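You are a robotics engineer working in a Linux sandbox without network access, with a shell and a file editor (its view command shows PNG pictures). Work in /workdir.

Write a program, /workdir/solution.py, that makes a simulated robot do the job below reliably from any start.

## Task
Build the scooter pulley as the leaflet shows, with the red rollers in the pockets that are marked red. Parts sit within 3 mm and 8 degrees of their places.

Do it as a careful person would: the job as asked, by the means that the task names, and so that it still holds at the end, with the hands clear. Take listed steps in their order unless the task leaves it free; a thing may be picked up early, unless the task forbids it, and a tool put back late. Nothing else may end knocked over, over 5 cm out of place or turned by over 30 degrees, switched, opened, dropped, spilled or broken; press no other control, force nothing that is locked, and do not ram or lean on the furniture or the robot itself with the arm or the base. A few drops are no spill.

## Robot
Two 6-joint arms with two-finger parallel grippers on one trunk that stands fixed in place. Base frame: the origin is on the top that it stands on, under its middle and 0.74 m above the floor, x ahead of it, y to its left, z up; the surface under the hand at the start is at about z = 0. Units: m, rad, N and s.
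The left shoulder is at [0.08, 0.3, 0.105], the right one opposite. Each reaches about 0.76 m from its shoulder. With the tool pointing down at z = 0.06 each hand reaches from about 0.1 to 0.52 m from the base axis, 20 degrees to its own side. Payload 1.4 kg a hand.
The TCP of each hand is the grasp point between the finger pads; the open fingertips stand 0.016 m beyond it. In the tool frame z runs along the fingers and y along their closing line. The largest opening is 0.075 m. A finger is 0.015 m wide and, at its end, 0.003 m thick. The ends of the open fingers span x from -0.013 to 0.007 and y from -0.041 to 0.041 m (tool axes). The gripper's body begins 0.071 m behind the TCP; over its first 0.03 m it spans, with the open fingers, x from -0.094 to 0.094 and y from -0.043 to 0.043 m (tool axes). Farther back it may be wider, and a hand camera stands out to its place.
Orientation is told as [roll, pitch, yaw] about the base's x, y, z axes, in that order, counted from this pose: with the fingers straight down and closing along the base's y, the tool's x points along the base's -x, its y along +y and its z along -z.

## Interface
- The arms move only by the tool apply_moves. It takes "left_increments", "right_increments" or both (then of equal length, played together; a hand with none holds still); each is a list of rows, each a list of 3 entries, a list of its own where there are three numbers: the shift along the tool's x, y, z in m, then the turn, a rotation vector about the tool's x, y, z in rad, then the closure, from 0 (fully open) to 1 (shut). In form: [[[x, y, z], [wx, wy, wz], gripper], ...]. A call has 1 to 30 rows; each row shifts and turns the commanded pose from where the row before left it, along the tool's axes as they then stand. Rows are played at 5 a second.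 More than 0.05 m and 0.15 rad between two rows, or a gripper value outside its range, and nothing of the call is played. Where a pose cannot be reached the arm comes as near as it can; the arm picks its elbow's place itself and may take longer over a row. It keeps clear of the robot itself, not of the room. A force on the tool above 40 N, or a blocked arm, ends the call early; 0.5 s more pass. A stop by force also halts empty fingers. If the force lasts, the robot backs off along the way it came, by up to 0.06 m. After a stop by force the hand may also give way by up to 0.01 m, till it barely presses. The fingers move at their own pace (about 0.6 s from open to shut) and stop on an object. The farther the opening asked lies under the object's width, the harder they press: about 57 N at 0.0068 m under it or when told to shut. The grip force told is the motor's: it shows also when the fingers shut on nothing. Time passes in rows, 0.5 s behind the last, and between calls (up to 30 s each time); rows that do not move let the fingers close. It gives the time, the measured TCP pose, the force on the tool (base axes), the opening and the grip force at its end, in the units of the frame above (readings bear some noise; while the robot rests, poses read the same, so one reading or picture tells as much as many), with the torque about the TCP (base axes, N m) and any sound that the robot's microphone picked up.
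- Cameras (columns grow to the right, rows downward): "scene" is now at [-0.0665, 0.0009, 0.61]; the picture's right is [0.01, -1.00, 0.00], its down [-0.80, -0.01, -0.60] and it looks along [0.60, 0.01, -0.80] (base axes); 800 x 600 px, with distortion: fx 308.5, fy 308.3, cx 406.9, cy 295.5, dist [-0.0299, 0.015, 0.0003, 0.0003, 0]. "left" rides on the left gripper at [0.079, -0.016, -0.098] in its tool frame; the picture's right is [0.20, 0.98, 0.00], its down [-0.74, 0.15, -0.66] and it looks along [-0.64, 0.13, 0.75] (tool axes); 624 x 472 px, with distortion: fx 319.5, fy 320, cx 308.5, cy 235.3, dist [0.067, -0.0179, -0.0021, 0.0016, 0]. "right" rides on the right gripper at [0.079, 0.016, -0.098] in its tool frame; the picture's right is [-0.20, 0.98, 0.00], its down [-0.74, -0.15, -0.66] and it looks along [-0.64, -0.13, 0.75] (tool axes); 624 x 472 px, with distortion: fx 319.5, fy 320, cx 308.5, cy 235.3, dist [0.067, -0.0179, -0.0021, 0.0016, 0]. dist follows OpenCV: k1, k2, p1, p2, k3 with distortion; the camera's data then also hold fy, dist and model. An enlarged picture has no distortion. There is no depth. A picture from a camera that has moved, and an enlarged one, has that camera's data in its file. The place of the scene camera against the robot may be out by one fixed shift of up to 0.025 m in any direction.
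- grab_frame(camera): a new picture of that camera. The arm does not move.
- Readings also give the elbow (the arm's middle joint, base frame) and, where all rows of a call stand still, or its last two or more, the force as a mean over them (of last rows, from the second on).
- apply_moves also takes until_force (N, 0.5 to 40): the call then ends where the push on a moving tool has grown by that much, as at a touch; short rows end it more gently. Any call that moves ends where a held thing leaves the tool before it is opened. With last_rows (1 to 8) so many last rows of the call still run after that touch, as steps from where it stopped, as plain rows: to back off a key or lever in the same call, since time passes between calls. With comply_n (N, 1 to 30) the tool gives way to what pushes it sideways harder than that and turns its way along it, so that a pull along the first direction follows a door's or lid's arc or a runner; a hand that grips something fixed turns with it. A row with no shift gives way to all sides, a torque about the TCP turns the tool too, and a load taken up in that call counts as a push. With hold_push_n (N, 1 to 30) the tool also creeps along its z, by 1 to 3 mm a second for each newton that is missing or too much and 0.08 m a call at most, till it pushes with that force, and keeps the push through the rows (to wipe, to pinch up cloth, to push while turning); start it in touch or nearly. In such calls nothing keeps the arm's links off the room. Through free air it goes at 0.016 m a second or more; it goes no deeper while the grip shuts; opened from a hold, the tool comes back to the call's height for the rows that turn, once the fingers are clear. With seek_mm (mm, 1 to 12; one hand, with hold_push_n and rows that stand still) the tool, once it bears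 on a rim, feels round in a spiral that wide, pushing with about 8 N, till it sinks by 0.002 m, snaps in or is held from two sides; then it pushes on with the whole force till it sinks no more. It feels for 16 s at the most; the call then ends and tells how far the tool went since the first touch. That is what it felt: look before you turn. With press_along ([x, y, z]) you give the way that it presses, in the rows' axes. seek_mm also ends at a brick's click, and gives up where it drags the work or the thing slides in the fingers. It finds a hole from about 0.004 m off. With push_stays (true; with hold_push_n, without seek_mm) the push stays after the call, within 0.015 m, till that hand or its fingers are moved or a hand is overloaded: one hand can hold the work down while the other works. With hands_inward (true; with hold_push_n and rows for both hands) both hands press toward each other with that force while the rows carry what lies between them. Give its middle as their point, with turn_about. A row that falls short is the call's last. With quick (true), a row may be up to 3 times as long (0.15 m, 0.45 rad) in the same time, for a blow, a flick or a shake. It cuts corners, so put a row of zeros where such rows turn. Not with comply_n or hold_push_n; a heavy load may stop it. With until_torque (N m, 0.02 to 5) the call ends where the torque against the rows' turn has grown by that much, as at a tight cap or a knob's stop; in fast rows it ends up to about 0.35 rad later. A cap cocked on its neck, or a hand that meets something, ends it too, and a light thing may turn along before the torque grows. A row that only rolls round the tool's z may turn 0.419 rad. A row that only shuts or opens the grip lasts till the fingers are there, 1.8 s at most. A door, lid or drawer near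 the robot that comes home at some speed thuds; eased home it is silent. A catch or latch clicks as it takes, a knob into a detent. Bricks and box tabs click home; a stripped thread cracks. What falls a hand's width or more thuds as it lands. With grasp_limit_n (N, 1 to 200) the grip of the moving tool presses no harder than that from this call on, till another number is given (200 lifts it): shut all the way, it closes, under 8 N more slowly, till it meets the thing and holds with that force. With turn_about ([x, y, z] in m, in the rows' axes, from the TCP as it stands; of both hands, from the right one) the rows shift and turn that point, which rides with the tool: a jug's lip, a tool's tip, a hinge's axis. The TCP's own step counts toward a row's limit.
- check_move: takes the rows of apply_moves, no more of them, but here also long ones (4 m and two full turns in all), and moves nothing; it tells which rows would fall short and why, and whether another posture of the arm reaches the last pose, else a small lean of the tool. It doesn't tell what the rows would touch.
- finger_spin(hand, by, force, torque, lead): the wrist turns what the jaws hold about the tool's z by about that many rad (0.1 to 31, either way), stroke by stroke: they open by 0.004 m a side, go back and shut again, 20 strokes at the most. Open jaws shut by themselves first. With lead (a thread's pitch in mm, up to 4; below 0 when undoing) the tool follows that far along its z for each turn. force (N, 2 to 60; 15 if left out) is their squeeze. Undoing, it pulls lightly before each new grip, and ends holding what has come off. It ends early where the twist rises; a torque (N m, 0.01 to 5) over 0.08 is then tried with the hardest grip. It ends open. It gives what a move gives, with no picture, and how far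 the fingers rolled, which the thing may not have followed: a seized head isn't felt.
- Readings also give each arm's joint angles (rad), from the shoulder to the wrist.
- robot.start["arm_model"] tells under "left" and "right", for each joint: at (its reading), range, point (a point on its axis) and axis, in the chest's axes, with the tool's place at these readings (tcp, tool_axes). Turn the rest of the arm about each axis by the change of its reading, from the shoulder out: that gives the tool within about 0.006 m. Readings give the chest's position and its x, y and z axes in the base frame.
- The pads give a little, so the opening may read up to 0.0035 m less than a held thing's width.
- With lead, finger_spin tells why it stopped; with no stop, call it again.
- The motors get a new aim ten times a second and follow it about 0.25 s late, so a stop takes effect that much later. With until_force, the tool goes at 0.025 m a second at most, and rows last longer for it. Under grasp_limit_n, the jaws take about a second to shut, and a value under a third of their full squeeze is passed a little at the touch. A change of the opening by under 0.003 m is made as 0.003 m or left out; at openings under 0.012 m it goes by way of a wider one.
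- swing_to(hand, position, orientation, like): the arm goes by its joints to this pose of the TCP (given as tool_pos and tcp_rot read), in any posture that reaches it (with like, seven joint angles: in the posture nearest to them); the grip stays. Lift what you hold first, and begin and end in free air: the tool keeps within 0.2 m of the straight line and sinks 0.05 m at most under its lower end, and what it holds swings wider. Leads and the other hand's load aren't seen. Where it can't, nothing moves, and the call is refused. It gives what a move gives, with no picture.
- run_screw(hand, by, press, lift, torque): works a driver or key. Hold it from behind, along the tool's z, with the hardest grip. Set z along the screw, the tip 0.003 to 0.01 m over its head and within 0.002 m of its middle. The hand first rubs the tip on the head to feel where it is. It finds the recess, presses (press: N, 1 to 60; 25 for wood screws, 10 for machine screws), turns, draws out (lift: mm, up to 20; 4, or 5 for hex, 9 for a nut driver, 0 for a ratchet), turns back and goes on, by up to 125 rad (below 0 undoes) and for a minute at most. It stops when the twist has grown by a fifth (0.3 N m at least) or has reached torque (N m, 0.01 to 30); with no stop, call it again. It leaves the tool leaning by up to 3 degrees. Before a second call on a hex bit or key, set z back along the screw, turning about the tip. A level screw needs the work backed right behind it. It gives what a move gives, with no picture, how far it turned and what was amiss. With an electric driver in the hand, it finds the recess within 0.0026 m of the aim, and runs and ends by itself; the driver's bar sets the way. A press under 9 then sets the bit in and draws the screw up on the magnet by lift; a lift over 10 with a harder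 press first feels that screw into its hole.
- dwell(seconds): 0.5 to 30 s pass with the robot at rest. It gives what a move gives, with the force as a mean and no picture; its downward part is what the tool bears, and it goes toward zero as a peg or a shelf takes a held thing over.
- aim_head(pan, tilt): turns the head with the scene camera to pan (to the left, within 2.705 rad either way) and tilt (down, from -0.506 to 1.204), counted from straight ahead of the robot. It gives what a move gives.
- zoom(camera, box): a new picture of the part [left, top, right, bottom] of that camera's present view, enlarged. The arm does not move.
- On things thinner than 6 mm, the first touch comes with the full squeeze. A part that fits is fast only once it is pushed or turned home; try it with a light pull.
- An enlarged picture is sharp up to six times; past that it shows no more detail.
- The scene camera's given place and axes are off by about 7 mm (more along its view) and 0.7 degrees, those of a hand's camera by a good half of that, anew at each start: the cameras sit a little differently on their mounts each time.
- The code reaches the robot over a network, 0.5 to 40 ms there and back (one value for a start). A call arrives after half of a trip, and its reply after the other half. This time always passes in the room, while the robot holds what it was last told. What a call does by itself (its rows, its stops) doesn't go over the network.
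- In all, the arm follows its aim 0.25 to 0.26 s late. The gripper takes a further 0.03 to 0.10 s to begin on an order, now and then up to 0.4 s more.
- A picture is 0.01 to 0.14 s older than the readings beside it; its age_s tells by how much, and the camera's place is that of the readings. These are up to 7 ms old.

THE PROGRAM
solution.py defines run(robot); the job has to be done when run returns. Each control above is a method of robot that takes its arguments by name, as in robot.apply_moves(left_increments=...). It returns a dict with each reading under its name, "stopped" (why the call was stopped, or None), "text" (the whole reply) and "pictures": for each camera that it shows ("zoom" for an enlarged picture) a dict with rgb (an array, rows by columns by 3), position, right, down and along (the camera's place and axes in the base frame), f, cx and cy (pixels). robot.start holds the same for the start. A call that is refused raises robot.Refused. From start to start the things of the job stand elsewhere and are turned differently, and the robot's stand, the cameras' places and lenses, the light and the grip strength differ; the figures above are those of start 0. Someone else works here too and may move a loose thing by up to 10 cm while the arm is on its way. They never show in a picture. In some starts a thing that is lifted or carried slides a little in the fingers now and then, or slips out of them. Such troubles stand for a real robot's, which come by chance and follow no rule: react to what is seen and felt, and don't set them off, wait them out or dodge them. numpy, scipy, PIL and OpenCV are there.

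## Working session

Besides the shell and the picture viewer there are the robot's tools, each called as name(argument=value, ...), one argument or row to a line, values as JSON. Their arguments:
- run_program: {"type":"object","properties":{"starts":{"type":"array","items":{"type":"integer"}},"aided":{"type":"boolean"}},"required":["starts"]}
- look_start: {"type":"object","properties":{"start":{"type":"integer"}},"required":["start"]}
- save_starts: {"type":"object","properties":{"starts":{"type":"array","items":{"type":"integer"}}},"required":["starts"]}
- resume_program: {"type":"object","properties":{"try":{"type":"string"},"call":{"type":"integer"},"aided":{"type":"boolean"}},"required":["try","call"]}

Start 0 reads:
clock: 0.0
left_tool_pos: [0.3968, 0.2948, 0.1245]
left_tcp_rot: [-0.009, 0.007, 0.0]
left_contact_force: [0.3, 1.1, -0.3]
left_wrist_torque: [0.01, 0.01, 0.01]
left_finger_gap: 0.075
left_grasp_force: 0.0
left_joint angles: [0.01, 0.435, 0.0, 1.297, 1.417, 1.562, 0.009]
left_elbow: [0.191, 0.2989, 0.345]
right_tool_pos: [0.3051, -0.2954, 0.1272]
right_tcp_rot: [0.009, 0.005, -0.002]
right_contact_force: [0.4, -0.1, -0.1]
right_wrist_torque: [-0.03, 0.01, -0.02]
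right_finger_gap: 0.075
right_grasp_force: 0.1
right_joint angles: [0.01, 0.07, 0.0, 1.745, 1.332, 1.562, 0.012]
right_elbow: [0.0979, -0.3, 0.3678]
chest position: [0.0, -0.0001, 0.1049]
chest axes: [[1.0, 0.0, 0.0], [0.0, 1.0, 0.0], [0.0, 0.0, 1.0]]
head pan, tilt: [0.01, 0.932]
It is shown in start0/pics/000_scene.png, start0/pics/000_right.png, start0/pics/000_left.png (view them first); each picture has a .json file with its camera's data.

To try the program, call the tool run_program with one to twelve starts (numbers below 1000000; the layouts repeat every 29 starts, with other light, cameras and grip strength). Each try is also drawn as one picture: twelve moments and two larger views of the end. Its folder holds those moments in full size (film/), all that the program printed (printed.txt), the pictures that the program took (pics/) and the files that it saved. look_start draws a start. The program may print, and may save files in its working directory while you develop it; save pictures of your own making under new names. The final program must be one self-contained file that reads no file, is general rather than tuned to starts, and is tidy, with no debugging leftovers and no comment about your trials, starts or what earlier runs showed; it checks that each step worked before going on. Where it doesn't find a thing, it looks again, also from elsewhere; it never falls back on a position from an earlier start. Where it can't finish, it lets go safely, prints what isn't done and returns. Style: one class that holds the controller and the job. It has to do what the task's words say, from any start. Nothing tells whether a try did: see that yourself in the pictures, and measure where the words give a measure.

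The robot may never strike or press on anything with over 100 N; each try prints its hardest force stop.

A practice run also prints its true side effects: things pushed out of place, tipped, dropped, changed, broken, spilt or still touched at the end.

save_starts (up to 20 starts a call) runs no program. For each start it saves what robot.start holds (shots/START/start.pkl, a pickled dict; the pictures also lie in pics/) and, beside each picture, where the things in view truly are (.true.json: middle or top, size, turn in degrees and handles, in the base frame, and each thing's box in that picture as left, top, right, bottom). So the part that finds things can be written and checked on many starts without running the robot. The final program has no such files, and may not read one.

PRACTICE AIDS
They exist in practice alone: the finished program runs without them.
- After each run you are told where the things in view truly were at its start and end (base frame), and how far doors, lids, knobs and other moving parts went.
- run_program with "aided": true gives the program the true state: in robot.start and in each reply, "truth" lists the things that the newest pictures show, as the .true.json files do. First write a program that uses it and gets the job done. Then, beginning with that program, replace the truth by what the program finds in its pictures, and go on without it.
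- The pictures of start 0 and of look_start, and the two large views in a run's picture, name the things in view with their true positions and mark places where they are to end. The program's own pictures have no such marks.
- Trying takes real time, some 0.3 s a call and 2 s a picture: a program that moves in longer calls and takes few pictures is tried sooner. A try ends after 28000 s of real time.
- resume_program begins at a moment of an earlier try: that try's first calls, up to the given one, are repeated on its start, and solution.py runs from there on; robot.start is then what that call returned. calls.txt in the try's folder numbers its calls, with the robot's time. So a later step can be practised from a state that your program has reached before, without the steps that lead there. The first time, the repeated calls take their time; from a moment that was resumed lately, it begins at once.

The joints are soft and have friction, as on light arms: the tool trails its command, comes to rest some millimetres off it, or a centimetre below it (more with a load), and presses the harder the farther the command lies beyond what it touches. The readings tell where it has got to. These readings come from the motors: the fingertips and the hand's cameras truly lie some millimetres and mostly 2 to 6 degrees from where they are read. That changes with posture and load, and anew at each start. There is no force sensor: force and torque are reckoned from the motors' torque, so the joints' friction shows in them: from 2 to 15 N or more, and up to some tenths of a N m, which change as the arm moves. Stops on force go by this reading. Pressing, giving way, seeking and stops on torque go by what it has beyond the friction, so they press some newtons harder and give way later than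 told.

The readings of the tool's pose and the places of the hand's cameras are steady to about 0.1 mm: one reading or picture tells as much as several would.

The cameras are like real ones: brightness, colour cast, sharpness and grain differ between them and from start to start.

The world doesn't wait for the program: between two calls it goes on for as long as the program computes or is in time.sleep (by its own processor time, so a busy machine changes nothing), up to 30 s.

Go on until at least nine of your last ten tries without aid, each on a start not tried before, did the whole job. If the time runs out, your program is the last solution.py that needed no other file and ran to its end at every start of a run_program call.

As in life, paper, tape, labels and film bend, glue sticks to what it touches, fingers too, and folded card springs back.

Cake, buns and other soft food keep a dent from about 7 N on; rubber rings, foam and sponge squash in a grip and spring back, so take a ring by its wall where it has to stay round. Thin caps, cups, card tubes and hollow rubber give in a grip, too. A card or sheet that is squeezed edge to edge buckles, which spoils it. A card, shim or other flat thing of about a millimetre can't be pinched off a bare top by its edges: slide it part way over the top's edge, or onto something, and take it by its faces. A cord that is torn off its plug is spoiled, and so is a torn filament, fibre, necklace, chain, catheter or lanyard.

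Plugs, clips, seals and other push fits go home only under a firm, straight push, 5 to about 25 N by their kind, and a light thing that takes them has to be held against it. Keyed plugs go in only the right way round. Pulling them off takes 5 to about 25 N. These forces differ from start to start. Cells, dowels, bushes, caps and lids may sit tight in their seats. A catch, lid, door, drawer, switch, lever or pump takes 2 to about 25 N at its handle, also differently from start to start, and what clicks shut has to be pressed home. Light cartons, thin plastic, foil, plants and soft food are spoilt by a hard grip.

```bash
cd /workdir; ls -laR . | head -50; for f in start0/pics/*.json; do echo $f; cat $f; echo; done; nproc; free -g; python -V
```

```text
.:
total 16
drwxr-xr-x  4 agent agent 4096 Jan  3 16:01 .
drwxr-xr-x 22 root  root  4096 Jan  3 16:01 ..
drwxr-xr-x  2 agent agent 4096 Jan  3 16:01 pics
drwxr-xr-x  3 agent agent 4096 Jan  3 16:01 start0

./pics:
total 8
drwxr-xr-x 2 agent agent 4096 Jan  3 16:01 .
drwxr-xr-x 4 agent agent 4096 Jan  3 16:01 ..

./start0:
total 12
drwxr-xr-x 3 agent agent 4096 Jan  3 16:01 .
drwxr-xr-x 4 agent agent 4096 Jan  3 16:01 ..
drwxr-xr-x 2 agent agent 4096 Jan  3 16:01 pics

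./start0/pics:
total 1424
drwxr-xr-x 2 agent agent   4096 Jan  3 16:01 .
drwxr-xr-x 3 agent agent   4096 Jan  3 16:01 ..
-rw-r--r-- 1 agent agent    277 Jan  1  1970 000_left.json
-rw-r--r-- 1 agent agent 381658 Jan  1  1970 000_left.png
-rw-r--r-- 1 agent agent    277 Jan  1  1970 000_right.json
-rw-r--r-- 1 agent agent 304102 Jan  1  1970 000_right.png
-rw-r--r-- 1 agent agent    274 Jan  1  1970 000_scene.json
-rw-r--r-- 1 agent agent 742893 Jan  1  1970 000_scene.png
start0/pics/000_left.json
{"position": [0.3195, 0.2807, 0.2232], "right": [-0.2016, 0.9794, -0.0075], "down": [0.7439, 0.1582, 0.6492], "along": [0.6371, 0.1253, -0.7606], "f": 319.5, "cx": 308.5, "cy": 235.3, "fy": 320.0, "dist": [0.067, -0.0179, -0.0021, 0.0016, 0], "model": "radial", "age_s": 0.063}
start0/pics/000_right.json
{"position": [0.2271, -0.2805, 0.2267], "right": [0.2045, 0.9788, 0.0056], "down": [0.7424, -0.1589, 0.6508], "along": [0.638, -0.1289, -0.7592], "f": 319.5, "cx": 308.5, "cy": 235.3, "fy": 320.0, "dist": [0.067, -0.0179, -0.0021, 0.0016, 0], "model": "radial", "age_s": 0.064}
start0/pics/000_scene.json
{"position": [-0.0665, 0.0009, 0.61], "right": [0.0103, -0.9999, 0.0], "down": [-0.8024, -0.0083, -0.5968], "along": [0.5967, 0.0061, -0.8024], "f": 308.5, "cx": 406.9, "cy": 295.5, "fy": 308.3, "dist": [-0.0299, 0.015, 0.0003, 0.0003, 0], "model": "radial", "age_s": 0.091}
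2
               total        used        free      shared  buff/cache   available
Mem:               3           0           3           0           0           3
Swap:              0           0           0
Python 3.13.15
```

View /workdir/start0/pics/000_scene.png

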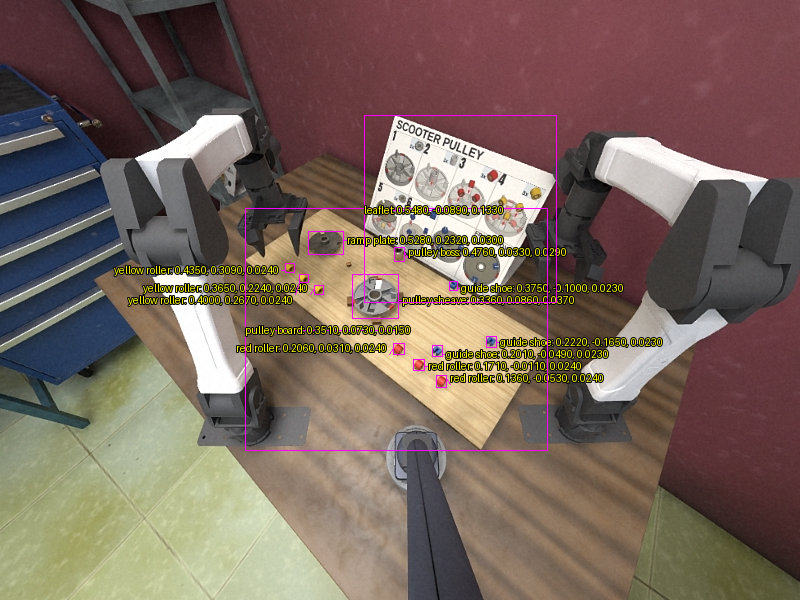

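View /workdir/start0/pics/000_right.png

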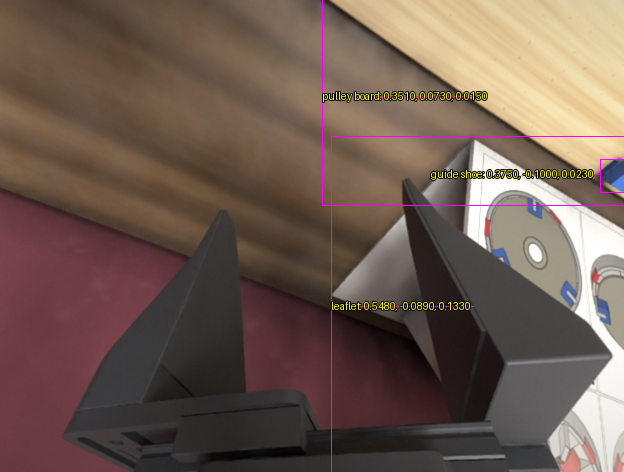

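View /workdir/start0/pics/000_left.png

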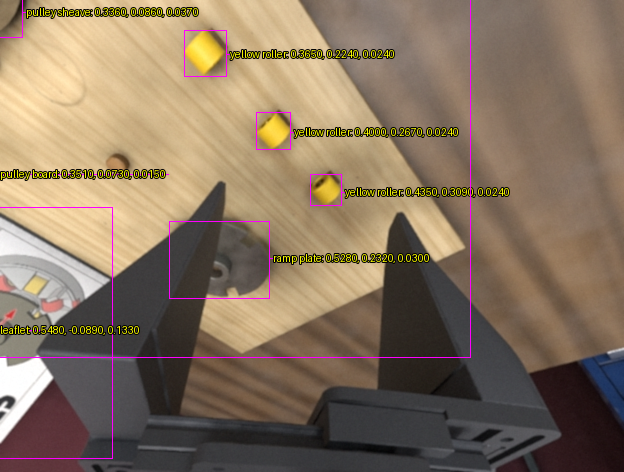

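save_starts(
  starts=[0,1,2,3,4,5,6,7,8,9,10,11,12,13,14,15,16,17,18,19],
)

```text
shots/0: start.pkl, pics/000_scene.true.json, pics/000_right.true.json, pics/000_left.true.json
shots/1: start.pkl, pics/000_scene.true.json, pics/000_right.true.json, pics/000_left.true.json
shots/2: start.pkl, pics/000_scene.true.json, pics/000_right.true.json, pics/000_left.true.json
shots/3: start.pkl, pics/000_scene.true.json, pics/000_right.true.json, pics/000_left.true.json
shots/4: start.pkl, pics/000_scene.true.json, pics/000_right.true.json, pics/000_left.true.json
shots/5: start.pkl, pics/000_scene.true.json, pics/000_right.true.json, pics/000_left.true.json
shots/6: start.pkl, pics/000_scene.true.json, pics/000_right.true.json, pics/000_left.true.json
shots/7: start.pkl, pics/000_scene.true.json, pics/000_right.true.json, pics/000_left.true.json
shots/8: start.pkl, pics/000_scene.true.json, pics/000_right.true.json, pics/000_left.true.json
shots/9: start.pkl, pics/000_scene.true.json, pics/000_right.true.json, pics/000_left.true.json
shots/10: start.pkl, pics/000_scene.true.json, pics/000_right.true.json, pics/000_left.true.json
shots/11: start.pkl, pics/000_scene.true.json, pics/000_right.true.json, pics/000_left.true.json
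shots/12: start.pkl, pics/000_scene.true.json, pics/000_right.true.json, pics/000_left.true.json
shots/13: start.pkl, pics/000_scene.true.json, pics/000_right.true.json, pics/000_left.true.json
shots/14: start.pkl, pics/000_scene.true.json, pics/000_right.true.json, pics/000_left.true.json
shots/15: start.pkl, pics/000_scene.true.json, pics/000_right.true.json, pics/000_left.true.json
shots/16: start.pkl, pics/000_scene.true.json, pics/000_right.true.json, pics/000_left.true.json
shots/17: start.pkl, pics/000_scene.true.json, pics/000_right.true.json, pics/000_left.true.json
shots/18: start.pkl, pics/000_scene.true.json, pics/000_right.true.json, pics/000_left.true.json
shots/19: start.pkl, pics/000_scene.true.json, pics/000_right.true.json, pics/000_left.true.json
```

```bash
cd /workdir; cat > solution.py <<'EOF'
import numpy as np
from PIL import Image
def run(robot):
    s = robot.start
    for k,v in s.items():
        if k not in ('pictures',):
            print(k, repr(v)[:3000])
    for k,v in s['pictures'].items():
        print(k, {a:(b if a!='rgb' else b.shape) for a,b in v.items()})
    for i,box in enumerate([[360,105,565,300],[380,115,480,215],[460,135,560,235],[365,185,465,285],[440,200,540,300],[340,265,410,325],[295,220,355,265],[380,335,460,395],[370,235,420,275],[420,330,510,370]]):
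        r = robot.zoom(camera='scene', box=box)
        p = r['pictures']['zoom']
        print(i, {a:(b if a!='rgb' else b.shape) for a,b in p.items()}, r['clock'] if 'clock' in r else None)
        print(r['text'])
    print([m for m in dir(robot) if not m.startswith('_')])
EOF
```

```text
(no output)
```

run_program(
  starts=[0],
  aided=true,
)

```text
start 0: the program ran to its end; ended at 1 s after 10 calls; force stops 0; side effects: none; picture: runs/002_start0/film.png
truly, at the start (base frame, m): red roller middle [0.206, 0.031, 0.024], turned -40.0 degrees; yellow roller middle [0.365, 0.224, 0.024], turned -40.0 degrees; red roller middle [0.171, -0.011, 0.024], turned -40.0 degrees; yellow roller middle [0.4, 0.267, 0.024], turned -40.0 degrees; red roller middle [0.136, -0.053, 0.024], turned -40.0 degrees; yellow roller middle [0.435, 0.309, 0.024], turned -40.0 degrees; pulley boss middle [0.476, 0.033, 0.029], turned 7.0 degrees; ramp plate middle [0.528, 0.232, 0.03], turned -130.0 degrees; guide shoe middle [0.201, -0.049, 0.023], turned 131.0 degrees; guide shoe middle [0.375, -0.1, 0.023], turned 52.0 degrees; guide shoe middle [0.222, -0.165, 0.023], turned 139.0 degrees; pulley sheave middle [0.336, 0.086, 0.037], turned -130.0 degrees; pulley board middle [0.351, 0.073, 0.015], turned -130.0 degrees; leaflet middle [0.548, -0.089, 0.133], turned -130.0 degrees
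truly, at the end (base frame, m): red roller middle [0.206, 0.031, 0.024], turned -40.0 degrees; yellow roller middle [0.365, 0.224, 0.024], turned -40.0 degrees; red roller middle [0.171, -0.011, 0.024], turned -40.0 degrees; yellow roller middle [0.4, 0.267, 0.024], turned -40.0 degrees; red roller middle [0.136, -0.053, 0.024], turned -40.0 degrees; yellow roller middle [0.435, 0.309, 0.024], turned -40.0 degrees; pulley boss middle [0.476, 0.033, 0.029], turned 7.0 degrees; ramp plate middle [0.528, 0.232, 0.03], turned -130.0 degrees; guide shoe middle [0.201, -0.049, 0.023], turned 131.0 degrees; guide shoe middle [0.375, -0.1, 0.023], turned 52.0 degrees; guide shoe middle [0.222, -0.165, 0.023], turned 139.0 degrees; pulley sheave middle [0.336, 0.086, 0.037], turned -130.0 degrees; pulley board middle [0.351, 0.073, 0.015], turned -130.0 degrees; leaflet middle [0.548, -0.089, 0.133], turned -130.0 degrees
.0009,  0.61  ]), 'right': array([ 0.0103, -0.9999,  0.    ]), 'down': array([-0.8024, -0.0083, -0.5968]), 'along': array([ 0.5967,  0.0061, -0.8024]), 'f': 1821.8, 'cx': -214.3, 'cy': 959.8, 'age_s': 0.079, 'rgb': (602, 800, 3)} None
5.91 times; it has an f, cx and cy of its own
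3 {'position': array([-0.0665,  0.0009,  0.61  ]), 'right': array([ 0.0103, -0.9999,  0.    ]), 'down': array([-0.8024, -0.0083, -0.5968]), 'along': array([ 0.5967,  0.0061, -0.8024]), 'f': 1844.2, 'cx': 351.3, 'cy': 664.1, 'age_s': 0.072, 'rgb': (602, 800, 3)} None
5.98 times; it has an f, cx and cy of its own
4 {'position': array([-0.0665,  0.0009,  0.61  ]), 'right': array([ 0.0103, -0.9999,  0.    ]), 'down': array([-0.8024, -0.0083, -0.5968]), 'along': array([ 0.5967,  0.0061, -0.8024]), 'f': 1841.1, 'cx': -99.0, 'cy': 574.4, 'age_s': 0.066, 'rgb': (602, 800, 3)} None
5.97 times; it has an f, cx and cy of its own
5 {'position': array([-0.0665,  0.0009,  0.61  ]), 'right': array([ 0.0103, -0.9999,  0.    ]), 'down': array([-0.8024, -0.0083, -0.5968]), 'along': array([ 0.5967,  0.0061, -0.8024]), 'f': 3087.9, 'cx': 719.7, 'cy': 305.7, 'age_s': 0.083, 'rgb': (602, 800, 3)} None
10.01 times; it has an f, cx and cy of its own
6 {'position': array([-0.0665,  0.0009,  0.61  ]), 'right': array([ 0.0103, -0.9999,  0.    ]), 'down': array([-0.8024, -0.0083, -0.5968]), 'along': array([ 0.5967,  0.0061, -0.8024]), 'f': 4078.3, 'cx': 1487.5, 'cy': 1005.2, 'age_s': 0.086, 'rgb': (602, 800, 3)} None
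13.22 times; it has an f, cx and cy of its own
7 {'position': array([-0.0665,  0.0009,  0.61  ]), 'right': array([ 0.0103, -0.9999,  0.    ]), 'down': array([-0.8024, -0.0083, -0.5968]), 'along': array([ 0.5967,  0.0061, -0.8024]), 'f': 3075.3, 'cx': 269.0, 'cy': -394.3, 'age_s': 0.08, 'rgb': (602, 800, 3)} None
9.97 times; it has an f, cx and cy of its own
8 {'position': array([-0.0665,  0.0009,  0.61  ]), 'right': array([ 0.0103, -0.9999,  0.    ]), 'down': array([-0.8024, -0.0083, -0.5968]), 'along': array([ 0.5967,  0.0061, -0.8024]), 'f': 4625.6, 'cx': 578.8, 'cy': 909.7, 'age_s': 0.074, 'rgb': (602, 800, 3)} None
14.99 times; it has an f, cx and cy of its own
9 {'position': array([-0.0665,  0.0009,  0.61  ]), 'right': array([ 0.0103, -0.9999,  0.    ]), 'down': array([-0.8024, -0.0083, -0.5968]), 'along': array([ 0.5967,  0.0061, -0.8024]), 'f': 2730.1, 'cx': -116.3, 'cy': -183.3, 'age_s': 0.067, 'rgb': (602, 800, 3)} None
8.85 times; it has an f, cx and cy of its own
['Refused', 'start']
```

```bash
cd /workdir; ls -R runs | head -60; cat runs/002_start0/printed.txt | head -60; cat shots/0/pics/000_scene.true.json
```

```text
runs:
002_start0

runs/002_start0:
calls.txt
film
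film.png
pics
printed.txt
solution.py

runs/002_start0/film:
00_0s.png
01_0s.png
02_0s.png
03_0s.png
04_0s.png
05_0s.png
06_1s.png
07_1s.png
08_1s.png
09_1s.png
10_1s.png
11_1s.png

runs/002_start0/pics:
000_left.json
000_left.png
000_right.json
000_right.png
000_scene.json
000_scene.png
001_zoom.json
001_zoom.png
002_zoom.json
002_zoom.png
003_zoom.json
003_zoom.png
004_zoom.json
004_zoom.png
005_zoom.json
005_zoom.png
006_zoom.json
006_zoom.png
007_zoom.json
007_zoom.png
008_zoom.json
008_zoom.png
009_zoom.json
009_zoom.png
010_zoom.json
010_zoom.png
stopped None
text 'clock: 0.0\nleft_tool_pos: [0.3968, 0.2948, 0.1245]\nleft_tcp_rot: [-0.009, 0.007, 0.0]\nleft_contact_force: [0.3, 1.1, -0.3]\nleft_wrist_torque: [0.01, 0.01, 0.01]\nleft_finger_gap: 0.075\nleft_grasp_force: 0.0\nleft_joint angles: [0.01, 0.435, 0.0, 1.297, 1.417, 1.562, 0.009]\nleft_elbow: [0.191, 0.2989, 0.345]\nright_tool_pos: [0.3051, -0.2954, 0.1272]\nright_tcp_rot: [0.009, 0.005, -0.002]\nright_contact_force: [0.4, -0.1, -0.1]\nright_wrist_torque: [-0.03, 0.01, -0.02]\nright_finger_gap: 0.075\nright_grasp_force: 0.1\nright_joint angles: [0.01, 0.07, 0.0, 1.745, 1.332, 1.562, 0.012]\nright_elbow: [0.0979, -0.3, 0.3678]\nchest position: [0.0, -0.0001, 0.1049]\nchest axes: [[1.0, 0.0, 0.0], [0.0, 1.0, 0.0], [0.0, 0.0, 1.0]]\nhead pan, tilt: [0.01, 0.932]'
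clock 0.0
left_tool_pos [0.3968, 0.2948, 0.1245]
left_tcp_rot [-0.009, 0.007, 0.0]
left_contact_force [0.3, 1.1, -0.3]
left_wrist_torque [0.01, 0.01, 0.01]
left_finger_gap 0.075
left_grasp_force 0.0
left_joint angles [0.01, 0.435, 0.0, 1.297, 1.417, 1.562, 0.009]
left_elbow [0.191, 0.2989, 0.345]
right_tool_pos [0.3051, -0.2954, 0.1272]
right_tcp_rot [0.009, 0.005, -0.002]
right_contact_force [0.4, -0.1, -0.1]
right_wrist_torque [-0.03, 0.01, -0.02]
right_finger_gap 0.075
right_grasp_force 0.1
right_joint angles [0.01, 0.07, 0.0, 1.745, 1.332, 1.562, 0.012]
right_elbow [0.0979, -0.3, 0.3678]
chest position [0.0, -0.0001, 0.1049]
chest axes [[1.0, 0.0, 0.0], [0.0, 1.0, 0.0], [0.0, 0.0, 1.0]]
head pan, tilt [0.01, 0.932]
truth [{'name': 'red roller', 'centre': [0.206, 0.031, 0.024], 'size': [0.018, 0.018, 0.014], 'yaw': -40.0, 'tilt': 90, 'foot_top_z': [0.015, 0.033]}, {'name': 'yellow roller', 'centre': [0.365, 0.224, 0.024], 'size': [0.018, 0.018, 0.014], 'yaw': -40.0, 'tilt': 90, 'foot_top_z': [0.015, 0.033]}, {'name': 'red roller', 'centre': [0.171, -0.011, 0.024], 'size': [0.018, 0.018, 0.014], 'yaw': -40.0, 'tilt': 90, 'foot_top_z': [0.015, 0.033]}, {'name': 'yellow roller', 'centre': [0.4, 0.267, 0.024], 'size': [0.018, 0.018, 0.014], 'yaw': -40.0, 'tilt': 90, 'foot_top_z': [0.015, 0.033]}, {'name': 'red roller', 'centre': [0.136, -0.053, 0.024], 'size': [0.018, 0.018, 0.014], 'yaw': -40.0, 'tilt': 90, 'foot_top_z': [0.015, 0.033]}, {'name': 'yellow roller', 'centre': [0.435, 0.309, 0.024], 'size': [0.018, 0.018, 0.014], 'yaw': -40.0, 'tilt': 90, 'foot_top_z': [0.015, 0.033]}, {'name': 'pulley boss', 'centre': [0.476, 0.033, 0.029], 'size': [0.024, 0.024, 0.028], 'yaw': 7.0, 'tilt': 0, 'foot_top_z': [0.015, 0.043]}, {'name': 'ramp plate', 'centre': [0.528, 0.232, 0.03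], 'size': [0.092, 0.092, 0.015], 'yaw': -130.0, 'tilt': 0, 'foot_top_z': [0.022, 0.037]}, {'name': 'guide shoe', 'centre': [0.201, -0.049, 0.023], 'size': [0.013, 0.016, 0.015], 'yaw': 131.0, 'tilt': 0, 'foot_top_z': [0.015, 0.03]}, {'name': 'guide shoe', 'centre': [0.375, -0.1, 0.023], 'size': [0.013, 0.016, 0.015], 'yaw': 52.0, 'tilt': 0, 'foot_top_z': [0.015, 0.03]}, {'name': 'guide shoe', 'centre': [0.222, -0.165, 0.023], 'size': [0.013, 0.016, 0.015], 'yaw': 139.0, 'tilt': 0, 'foot_top_z': [0.015, 0.03]}, {'name': 'pulley sheave', 'centre': [0.336, 0.086, 0.037], 'size': [0.104, 0.104, 0.043], 'yaw': -130.0, 'tilt': 0, 'foot_top_z': [0.015, 0.058]}, {'name': 'pulley board', 'centre': [0.351, 0.073, 0.015], 'size': [0.72, 0.28, 0.029], 'yaw': -130.0, 'tilt': 0, 'foot_top_z': [0.0, 0.029]}, {'name': 'leaflet', 'centre': [0.548, -0.089, 0.133], 'size': [0.42, 0.193, 0.265], 'yaw': -130.0, 'tilt': 0, 'foot_top_z': [0.0, 0.265]}]
arm_model {'left': {'at': [0.00995, 0.43424, 0.00017, 1.29661, 1.41773, 1.56242, 0.0096], 'range': [[-2.58309, 3.01942], [-1.53589, 2.05949], [0.0, 0.0], [0.03491, 3.05433], [-1.53589, 1.53589], [0.03491, 3.10669], [-2.05949, 2.05949]], 'point': [[0.06, 0.3, -0.0409], [0.08, 0.2998, 0.0], [0.08, 0.2998, 0.0], [0.1911, 0.2987, 0.2395], [0.4425, 0.2962, 0.2597], [0.4815, 0.2958, 0.1854], [0.4417, 0.2959, 0.1504]], 'axis': [[0.0, 0.0, -1.0], [0.0099, 1.0, 0.0], [0.0, 0.0, 0.0], [0.0099, 1.0, 0.0], [0.0099, 1.0, 0.0], [0.9999, -0.0099, -0.0072], [0.0073, 0.0084, 0.9999]], 'slides': [False, False, False, False, False, False, False], 'tcp': [0.3968, 0.2948, 0.0197], 'tool_axes': [[-1.0, 0.0003, 0.0073], [0.0003, 1.0, -0.0084], [-0.0073, -0.0084, -0.9999]]}, 'right': {'at': [0.01082, 0.06929, 0.0, 1.74585, 1.33204, 1.56259, 0.01187], 'range': [[-2.58309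, 3.01942], [-1.53589, 2.05949], [0.0, 0.0], [0.03491, 3.05433], [-1.53589, 1.53589], [0.03491, 3.10669], [-2.05949, 2.05949]], 'point': [[0.06, -0.3, -0.0409], [0.08, -0.2998, 0.0], [0.08, -0.2998, 0.0], [0.0983, -0.2996, 0.2634], [0.3505, -0.2968, 0.2623], [0.3896, -0.2964, 0.1881], [0.3499, -0.2966, 0.153]], 'axis': [[0.0, 0.0, 1.0], [-0.0108, 0.9999, 0.0], [0.0, 0.0, 0.0], [-0.0108, 0.9999, 0.0], [-0.0108, 0.9999, 0.0], [-0.9999, -0.0108, 0.0055], [-0.0056, 0.0082, -1.0]], 'slides': [False, False, False, False, False, False, False], 'tcp': [0.3052, -0.2955, 0.0223], 'tool_axes': [[-1.0, 0.0011, 0.0056], [0.0011, 1.0, 0.0082], [-0.0056, 0.0082, -1.0]]}}
scene {'position': array([-0.0665,  0.0009,  0.61  ]), 'right': array([ 0.0103, -0.9999,  0.    ]), 'down': array([-0.8024, -0.0083, -0.5968]), 'along': array([ 0.5967,  0.0061, -0.8024]), 'f': 308.5, 'cx': 406.9, 'cy': 295.5, 'fy': 308.3, 'dist': array([-0.0299,  0.015 ,  0.0003,  0.0003,  0.    ]), 'model': 'radial', 'age_s': 0.091, 'rgb': (600, 800, 3)}
right {'position': array([ 0.2271, -0.2805,  0.2267]), 'right': array([0.2045, 0.9788, 0.0056]), 'down': array([ 0.7424, -0.1589,  0.6508]), 'along': array([ 0.638 , -0.1289, -0.7592]), 'f': 319.5, 'cx': 308.5, 'cy': 235.3, 'fy': 320.0, 'dist': array([ 0.067 , -0.0179, -0.0021,  0.0016,  0.    ]), 'model': 'radial', 'age_s': 0.064, 'rgb': (472, 624, 3)}
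left {'position': array([0.3195, 0.2807, 0.2232]), 'right': array([-0.2016,  0.9794, -0.0075]), 'down': array([0.7439, 0.1582, 0.6492]), 'along': array([ 0.6371,  0.1253, -0.7606]), 'f': 319.5, 'cx': 308.5, 'cy': 235.3, 'fy': 320.0, 'dist': array([ 0.067 , -0.0179, -0.0021,  0.0016,  0.    ]), 'model': 'radial', 'age_s': 0.063, 'rgb': (472, 624, 3)}
0 {'position': array([-0.0665,  0.0009,  0.61  ]), 'right': array([ 0.0103, -0.9999,  0.    ]), 'down': array([-0.8024, -0.0083, -0.5968]), 'along': array([ 0.5967,  0.0061, -0.8024]), 'f': 938.2, 'cx': 228.4, 'cy': 587.7, 'age_s': 0.081, 'rgb': (602, 800, 3)} None
3.04 times; it has an f, cx and cy of its own
1 {'position': array([-0.0665,  0.0009,  0.61  ]), 'right': array([ 0.0103, -0.9999,  0.    ]), 'down': array([-0.8024, -0.0083, -0.5968]), 'along': array([ 0.5967,  0.0061, -0.8024]), 'f': 1824.7, 'cx': 262.0, 'cy': 1079.1, 'age_s': 0.085, 'rgb': (602, 800, 3)} None
5.91 times; it has an f, cx and cy of its own
2 {'position': array([-0.0665,  0.0009,  0.61  ]), 'right': array([ 0.0103, -0.9999,  0.    ]), 'down': array([-0.8024, -0.0083, -0.5968]), 'along': array([ 0.5967,  0.0061, -0.8024]), 'f': 1821.8, 'cx': -214.3, 'cy': 959.8, 'age_s': 0.079, 'rgb': (602, 800, 3)} None
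5.91 times; it has an f, cx and cy of its own
3 {'position': array([-0.0665,  0.0009,  0.61  ]), 'right': array([ 0.0103, -0.9999,  0.    ]), 'down': array([-0.8024, -0.0083, -0.5968]), 'along': array([ 0.5967,  0.0061, -0.8024]), 'f': 1844.2, 'cx': 351.3, 'cy': 664.1, 'age_s': 0.072, 'rgb': (602, 800, 3)} None
5.98 times; it has an f, cx and cy of its own
4 {'position': array([-0.0665,  0.0009,  0.61  ]), 'right': array([ 0.0103, -0.9999,  0.    ]), 'down': array([-0.8024, -0.0083, -0.5968]), 'along': array([ 0.5967,  0.0061, -0.8024]), 'f': 1841.1, 'cx': -99.0, 'cy': 574.4, 'age_s': 0.066, 'rgb': (602, 800, 3)} None
5.97 times; it has an f, cx and cy of its own
5 {'position': array([-0.0665,  0.0009,  0.61  ]), 'right': array([ 0.0103, -0.9999,  0.    ]), 'down': array([-0.8024, -0.0083, -0.5968]), 'along': array([ 0.5967,  0.0061, -0.8024]), 'f': 3087.9, 'cx': 719.7, 'cy': 305.7, 'age_s': 0.083, 'rgb': (602, 800, 3)} None
10.01 times; it has an f, cx and cy of its own
6 {'position': array([-0.0665,  0.0009,  0.61  ]), 'right': array([ 0.0103, -0.9999,  0.    ]), 'down': array([-0.8024, -0.0083, -0.5968]), 'along': array([ 0.5967,  0.0061, -0.8024]), 'f': 4078.3, 'cx': 1487.5, 'cy': 1005.2, 'age_s': 0.086, 'rgb': (602, 800, 3)} None
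13.22 times; it has an f, cx and cy of its own
7 {'position': array([-0.0665,  0.0009,  0.61  ]), 'right': array([ 0.0103, -0.9999,  0.    ]), 'down': array([-0.8024, -0.0083, -0.5968]), 'along': array([ 0.5967,  0.0061, -0.8024]), 'f': 3075.3, 'cx': 269.0, 'cy': -394.3, 'age_s': 0.08, 'rgb': (602, 800, 3)} None
9.97 times; it has an f, cx and cy of its own
8 {'position': array([-0.0665,  0.0009,  0.61  ]), 'right': array([ 0.0103, -0.9999,  0.    ]), 'down': array([-0.8024, -0.0083, -0.5968]), 'along': array([ 0.5967,  0.0061, -0.8024]), 'f': 4625.6, 'cx': 578.8, 'cy': 909.7, 'age_s': 0.074, 'rgb': (602, 800, 3)} None
14.99 times; it has an f, cx and cy of its own
9 {'position': array([-0.0665,  0.0009,  0.61  ]), 'right': array([ 0.0103, -0.9999,  0.    ]), 'down': array([-0.8024, -0.0083, -0.5968]), 'along': array([ 0.5967,  0.0061, -0.8024]), 'f': 2730.1, 'cx': -116.3, 'cy': -183.3, 'age_s': 0.067, 'rgb': (602, 800, 3)} None
8.85 times; it has an f, cx and cy of its own
['Refused', 'start']
{"time_s": 0.0, "things": [{"name": "red roller", "centre": [0.206, 0.031, 0.024], "size": [0.018, 0.018, 0.014], "yaw": -40.0, "tilt": 90, "foot_top_z": [0.015, 0.033], "box": [393, 343, 404, 354]}, {"name": "yellow roller", "centre": [0.365, 0.224, 0.024], "size": [0.018, 0.018, 0.014], "yaw": -40.0, "tilt": 90, "foot_top_z": [0.015, 0.033], "box": [314, 285, 323, 294]}, {"name": "red roller", "centre": [0.171, -0.011, 0.024], "size": [0.018, 0.018, 0.014], "yaw": -40.0, "tilt": 90, "foot_top_z": [0.015, 0.033], "box": [413, 359, 424, 370]}, {"name": "yellow roller", "centre": [0.4, 0.267, 0.024], "size": [0.018, 0.018, 0.014], "yaw": -40.0, "tilt": 90, "foot_top_z": [0.015, 0.033], "box": [299, 274, 308, 282]}, {"name": "red roller", "centre": [0.136, -0.053, 0.024], "size": [0.018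, 0.018, 0.014], "yaw": -40.0, "tilt": 90, "foot_top_z": [0.015, 0.033], "box": [436, 375, 446, 387]}, {"name": "yellow roller", "centre": [0.435, 0.309, 0.024], "size": [0.018, 0.018, 0.014], "yaw": -40.0, "tilt": 90, "foot_top_z": [0.015, 0.033], "box": [285, 263, 294, 272]}, {"name": "pulley boss", "centre": [0.476, 0.033, 0.029], "size": [0.024, 0.024, 0.028], "yaw": 7.0, "tilt": 0, "foot_top_z": [0.015, 0.043], "box": [394, 247, 404, 261]}, {"name": "ramp plate", "centre": [0.528, 0.232, 0.03], "size": [0.092, 0.092, 0.015], "yaw": -130.0, "tilt": 0, "foot_top_z": [0.022, 0.037], "box": [308, 231, 343, 254]}, {"name": "guide shoe", "centre": [0.201, -0.049, 0.023], "size": [0.013, 0.016, 0.015], "yaw": 131.0, "tilt": 0, "foot_top_z": [0.015, 0.03], "box": [432, 345, 442, 356]}, {"name": "guide shoe", "centre": [0.375, -0.1, 0.023], "size": [0.013, 0.016, 0.015], "yaw": 52.0, "tilt": 0, "foot_top_z": [0.015, 0.03], "box": [449, 281, 457, 290]}, {"name": "guide shoe", "centre": [0.222, -0.165, 0.023], "size": [0.013, 0.016, 0.015], "yaw": 139.0, "tilt": 0, "foot_top_z": [0.015, 0.03], "box": [486, 336, 496, 347]}, {"name": "pulley sheave", "centre": [0.336, 0.086, 0.037], "size": [0.104, 0.104, 0.043], "yaw": -130.0, "tilt": 0, "foot_top_z": [0.015, 0.058], "box": [352, 274, 398, 318]}, {"name": "pulley board", "centre": [0.351, 0.073, 0.015], "size": [0.72, 0.28, 0.029], "yaw": -130.0, "tilt": 0, "foot_top_z": [0.0, 0.029], "box": [245, 208, 547, 450]}, {"name": "leaflet", "centre": [0.548, -0.089, 0.133], "size": [0.42, 0.193, 0.265], "yaw": -130.0, "tilt": 0, "foot_top_z": [0.0, 0.265], "box": [364, 115, 556, 302]}]}
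```

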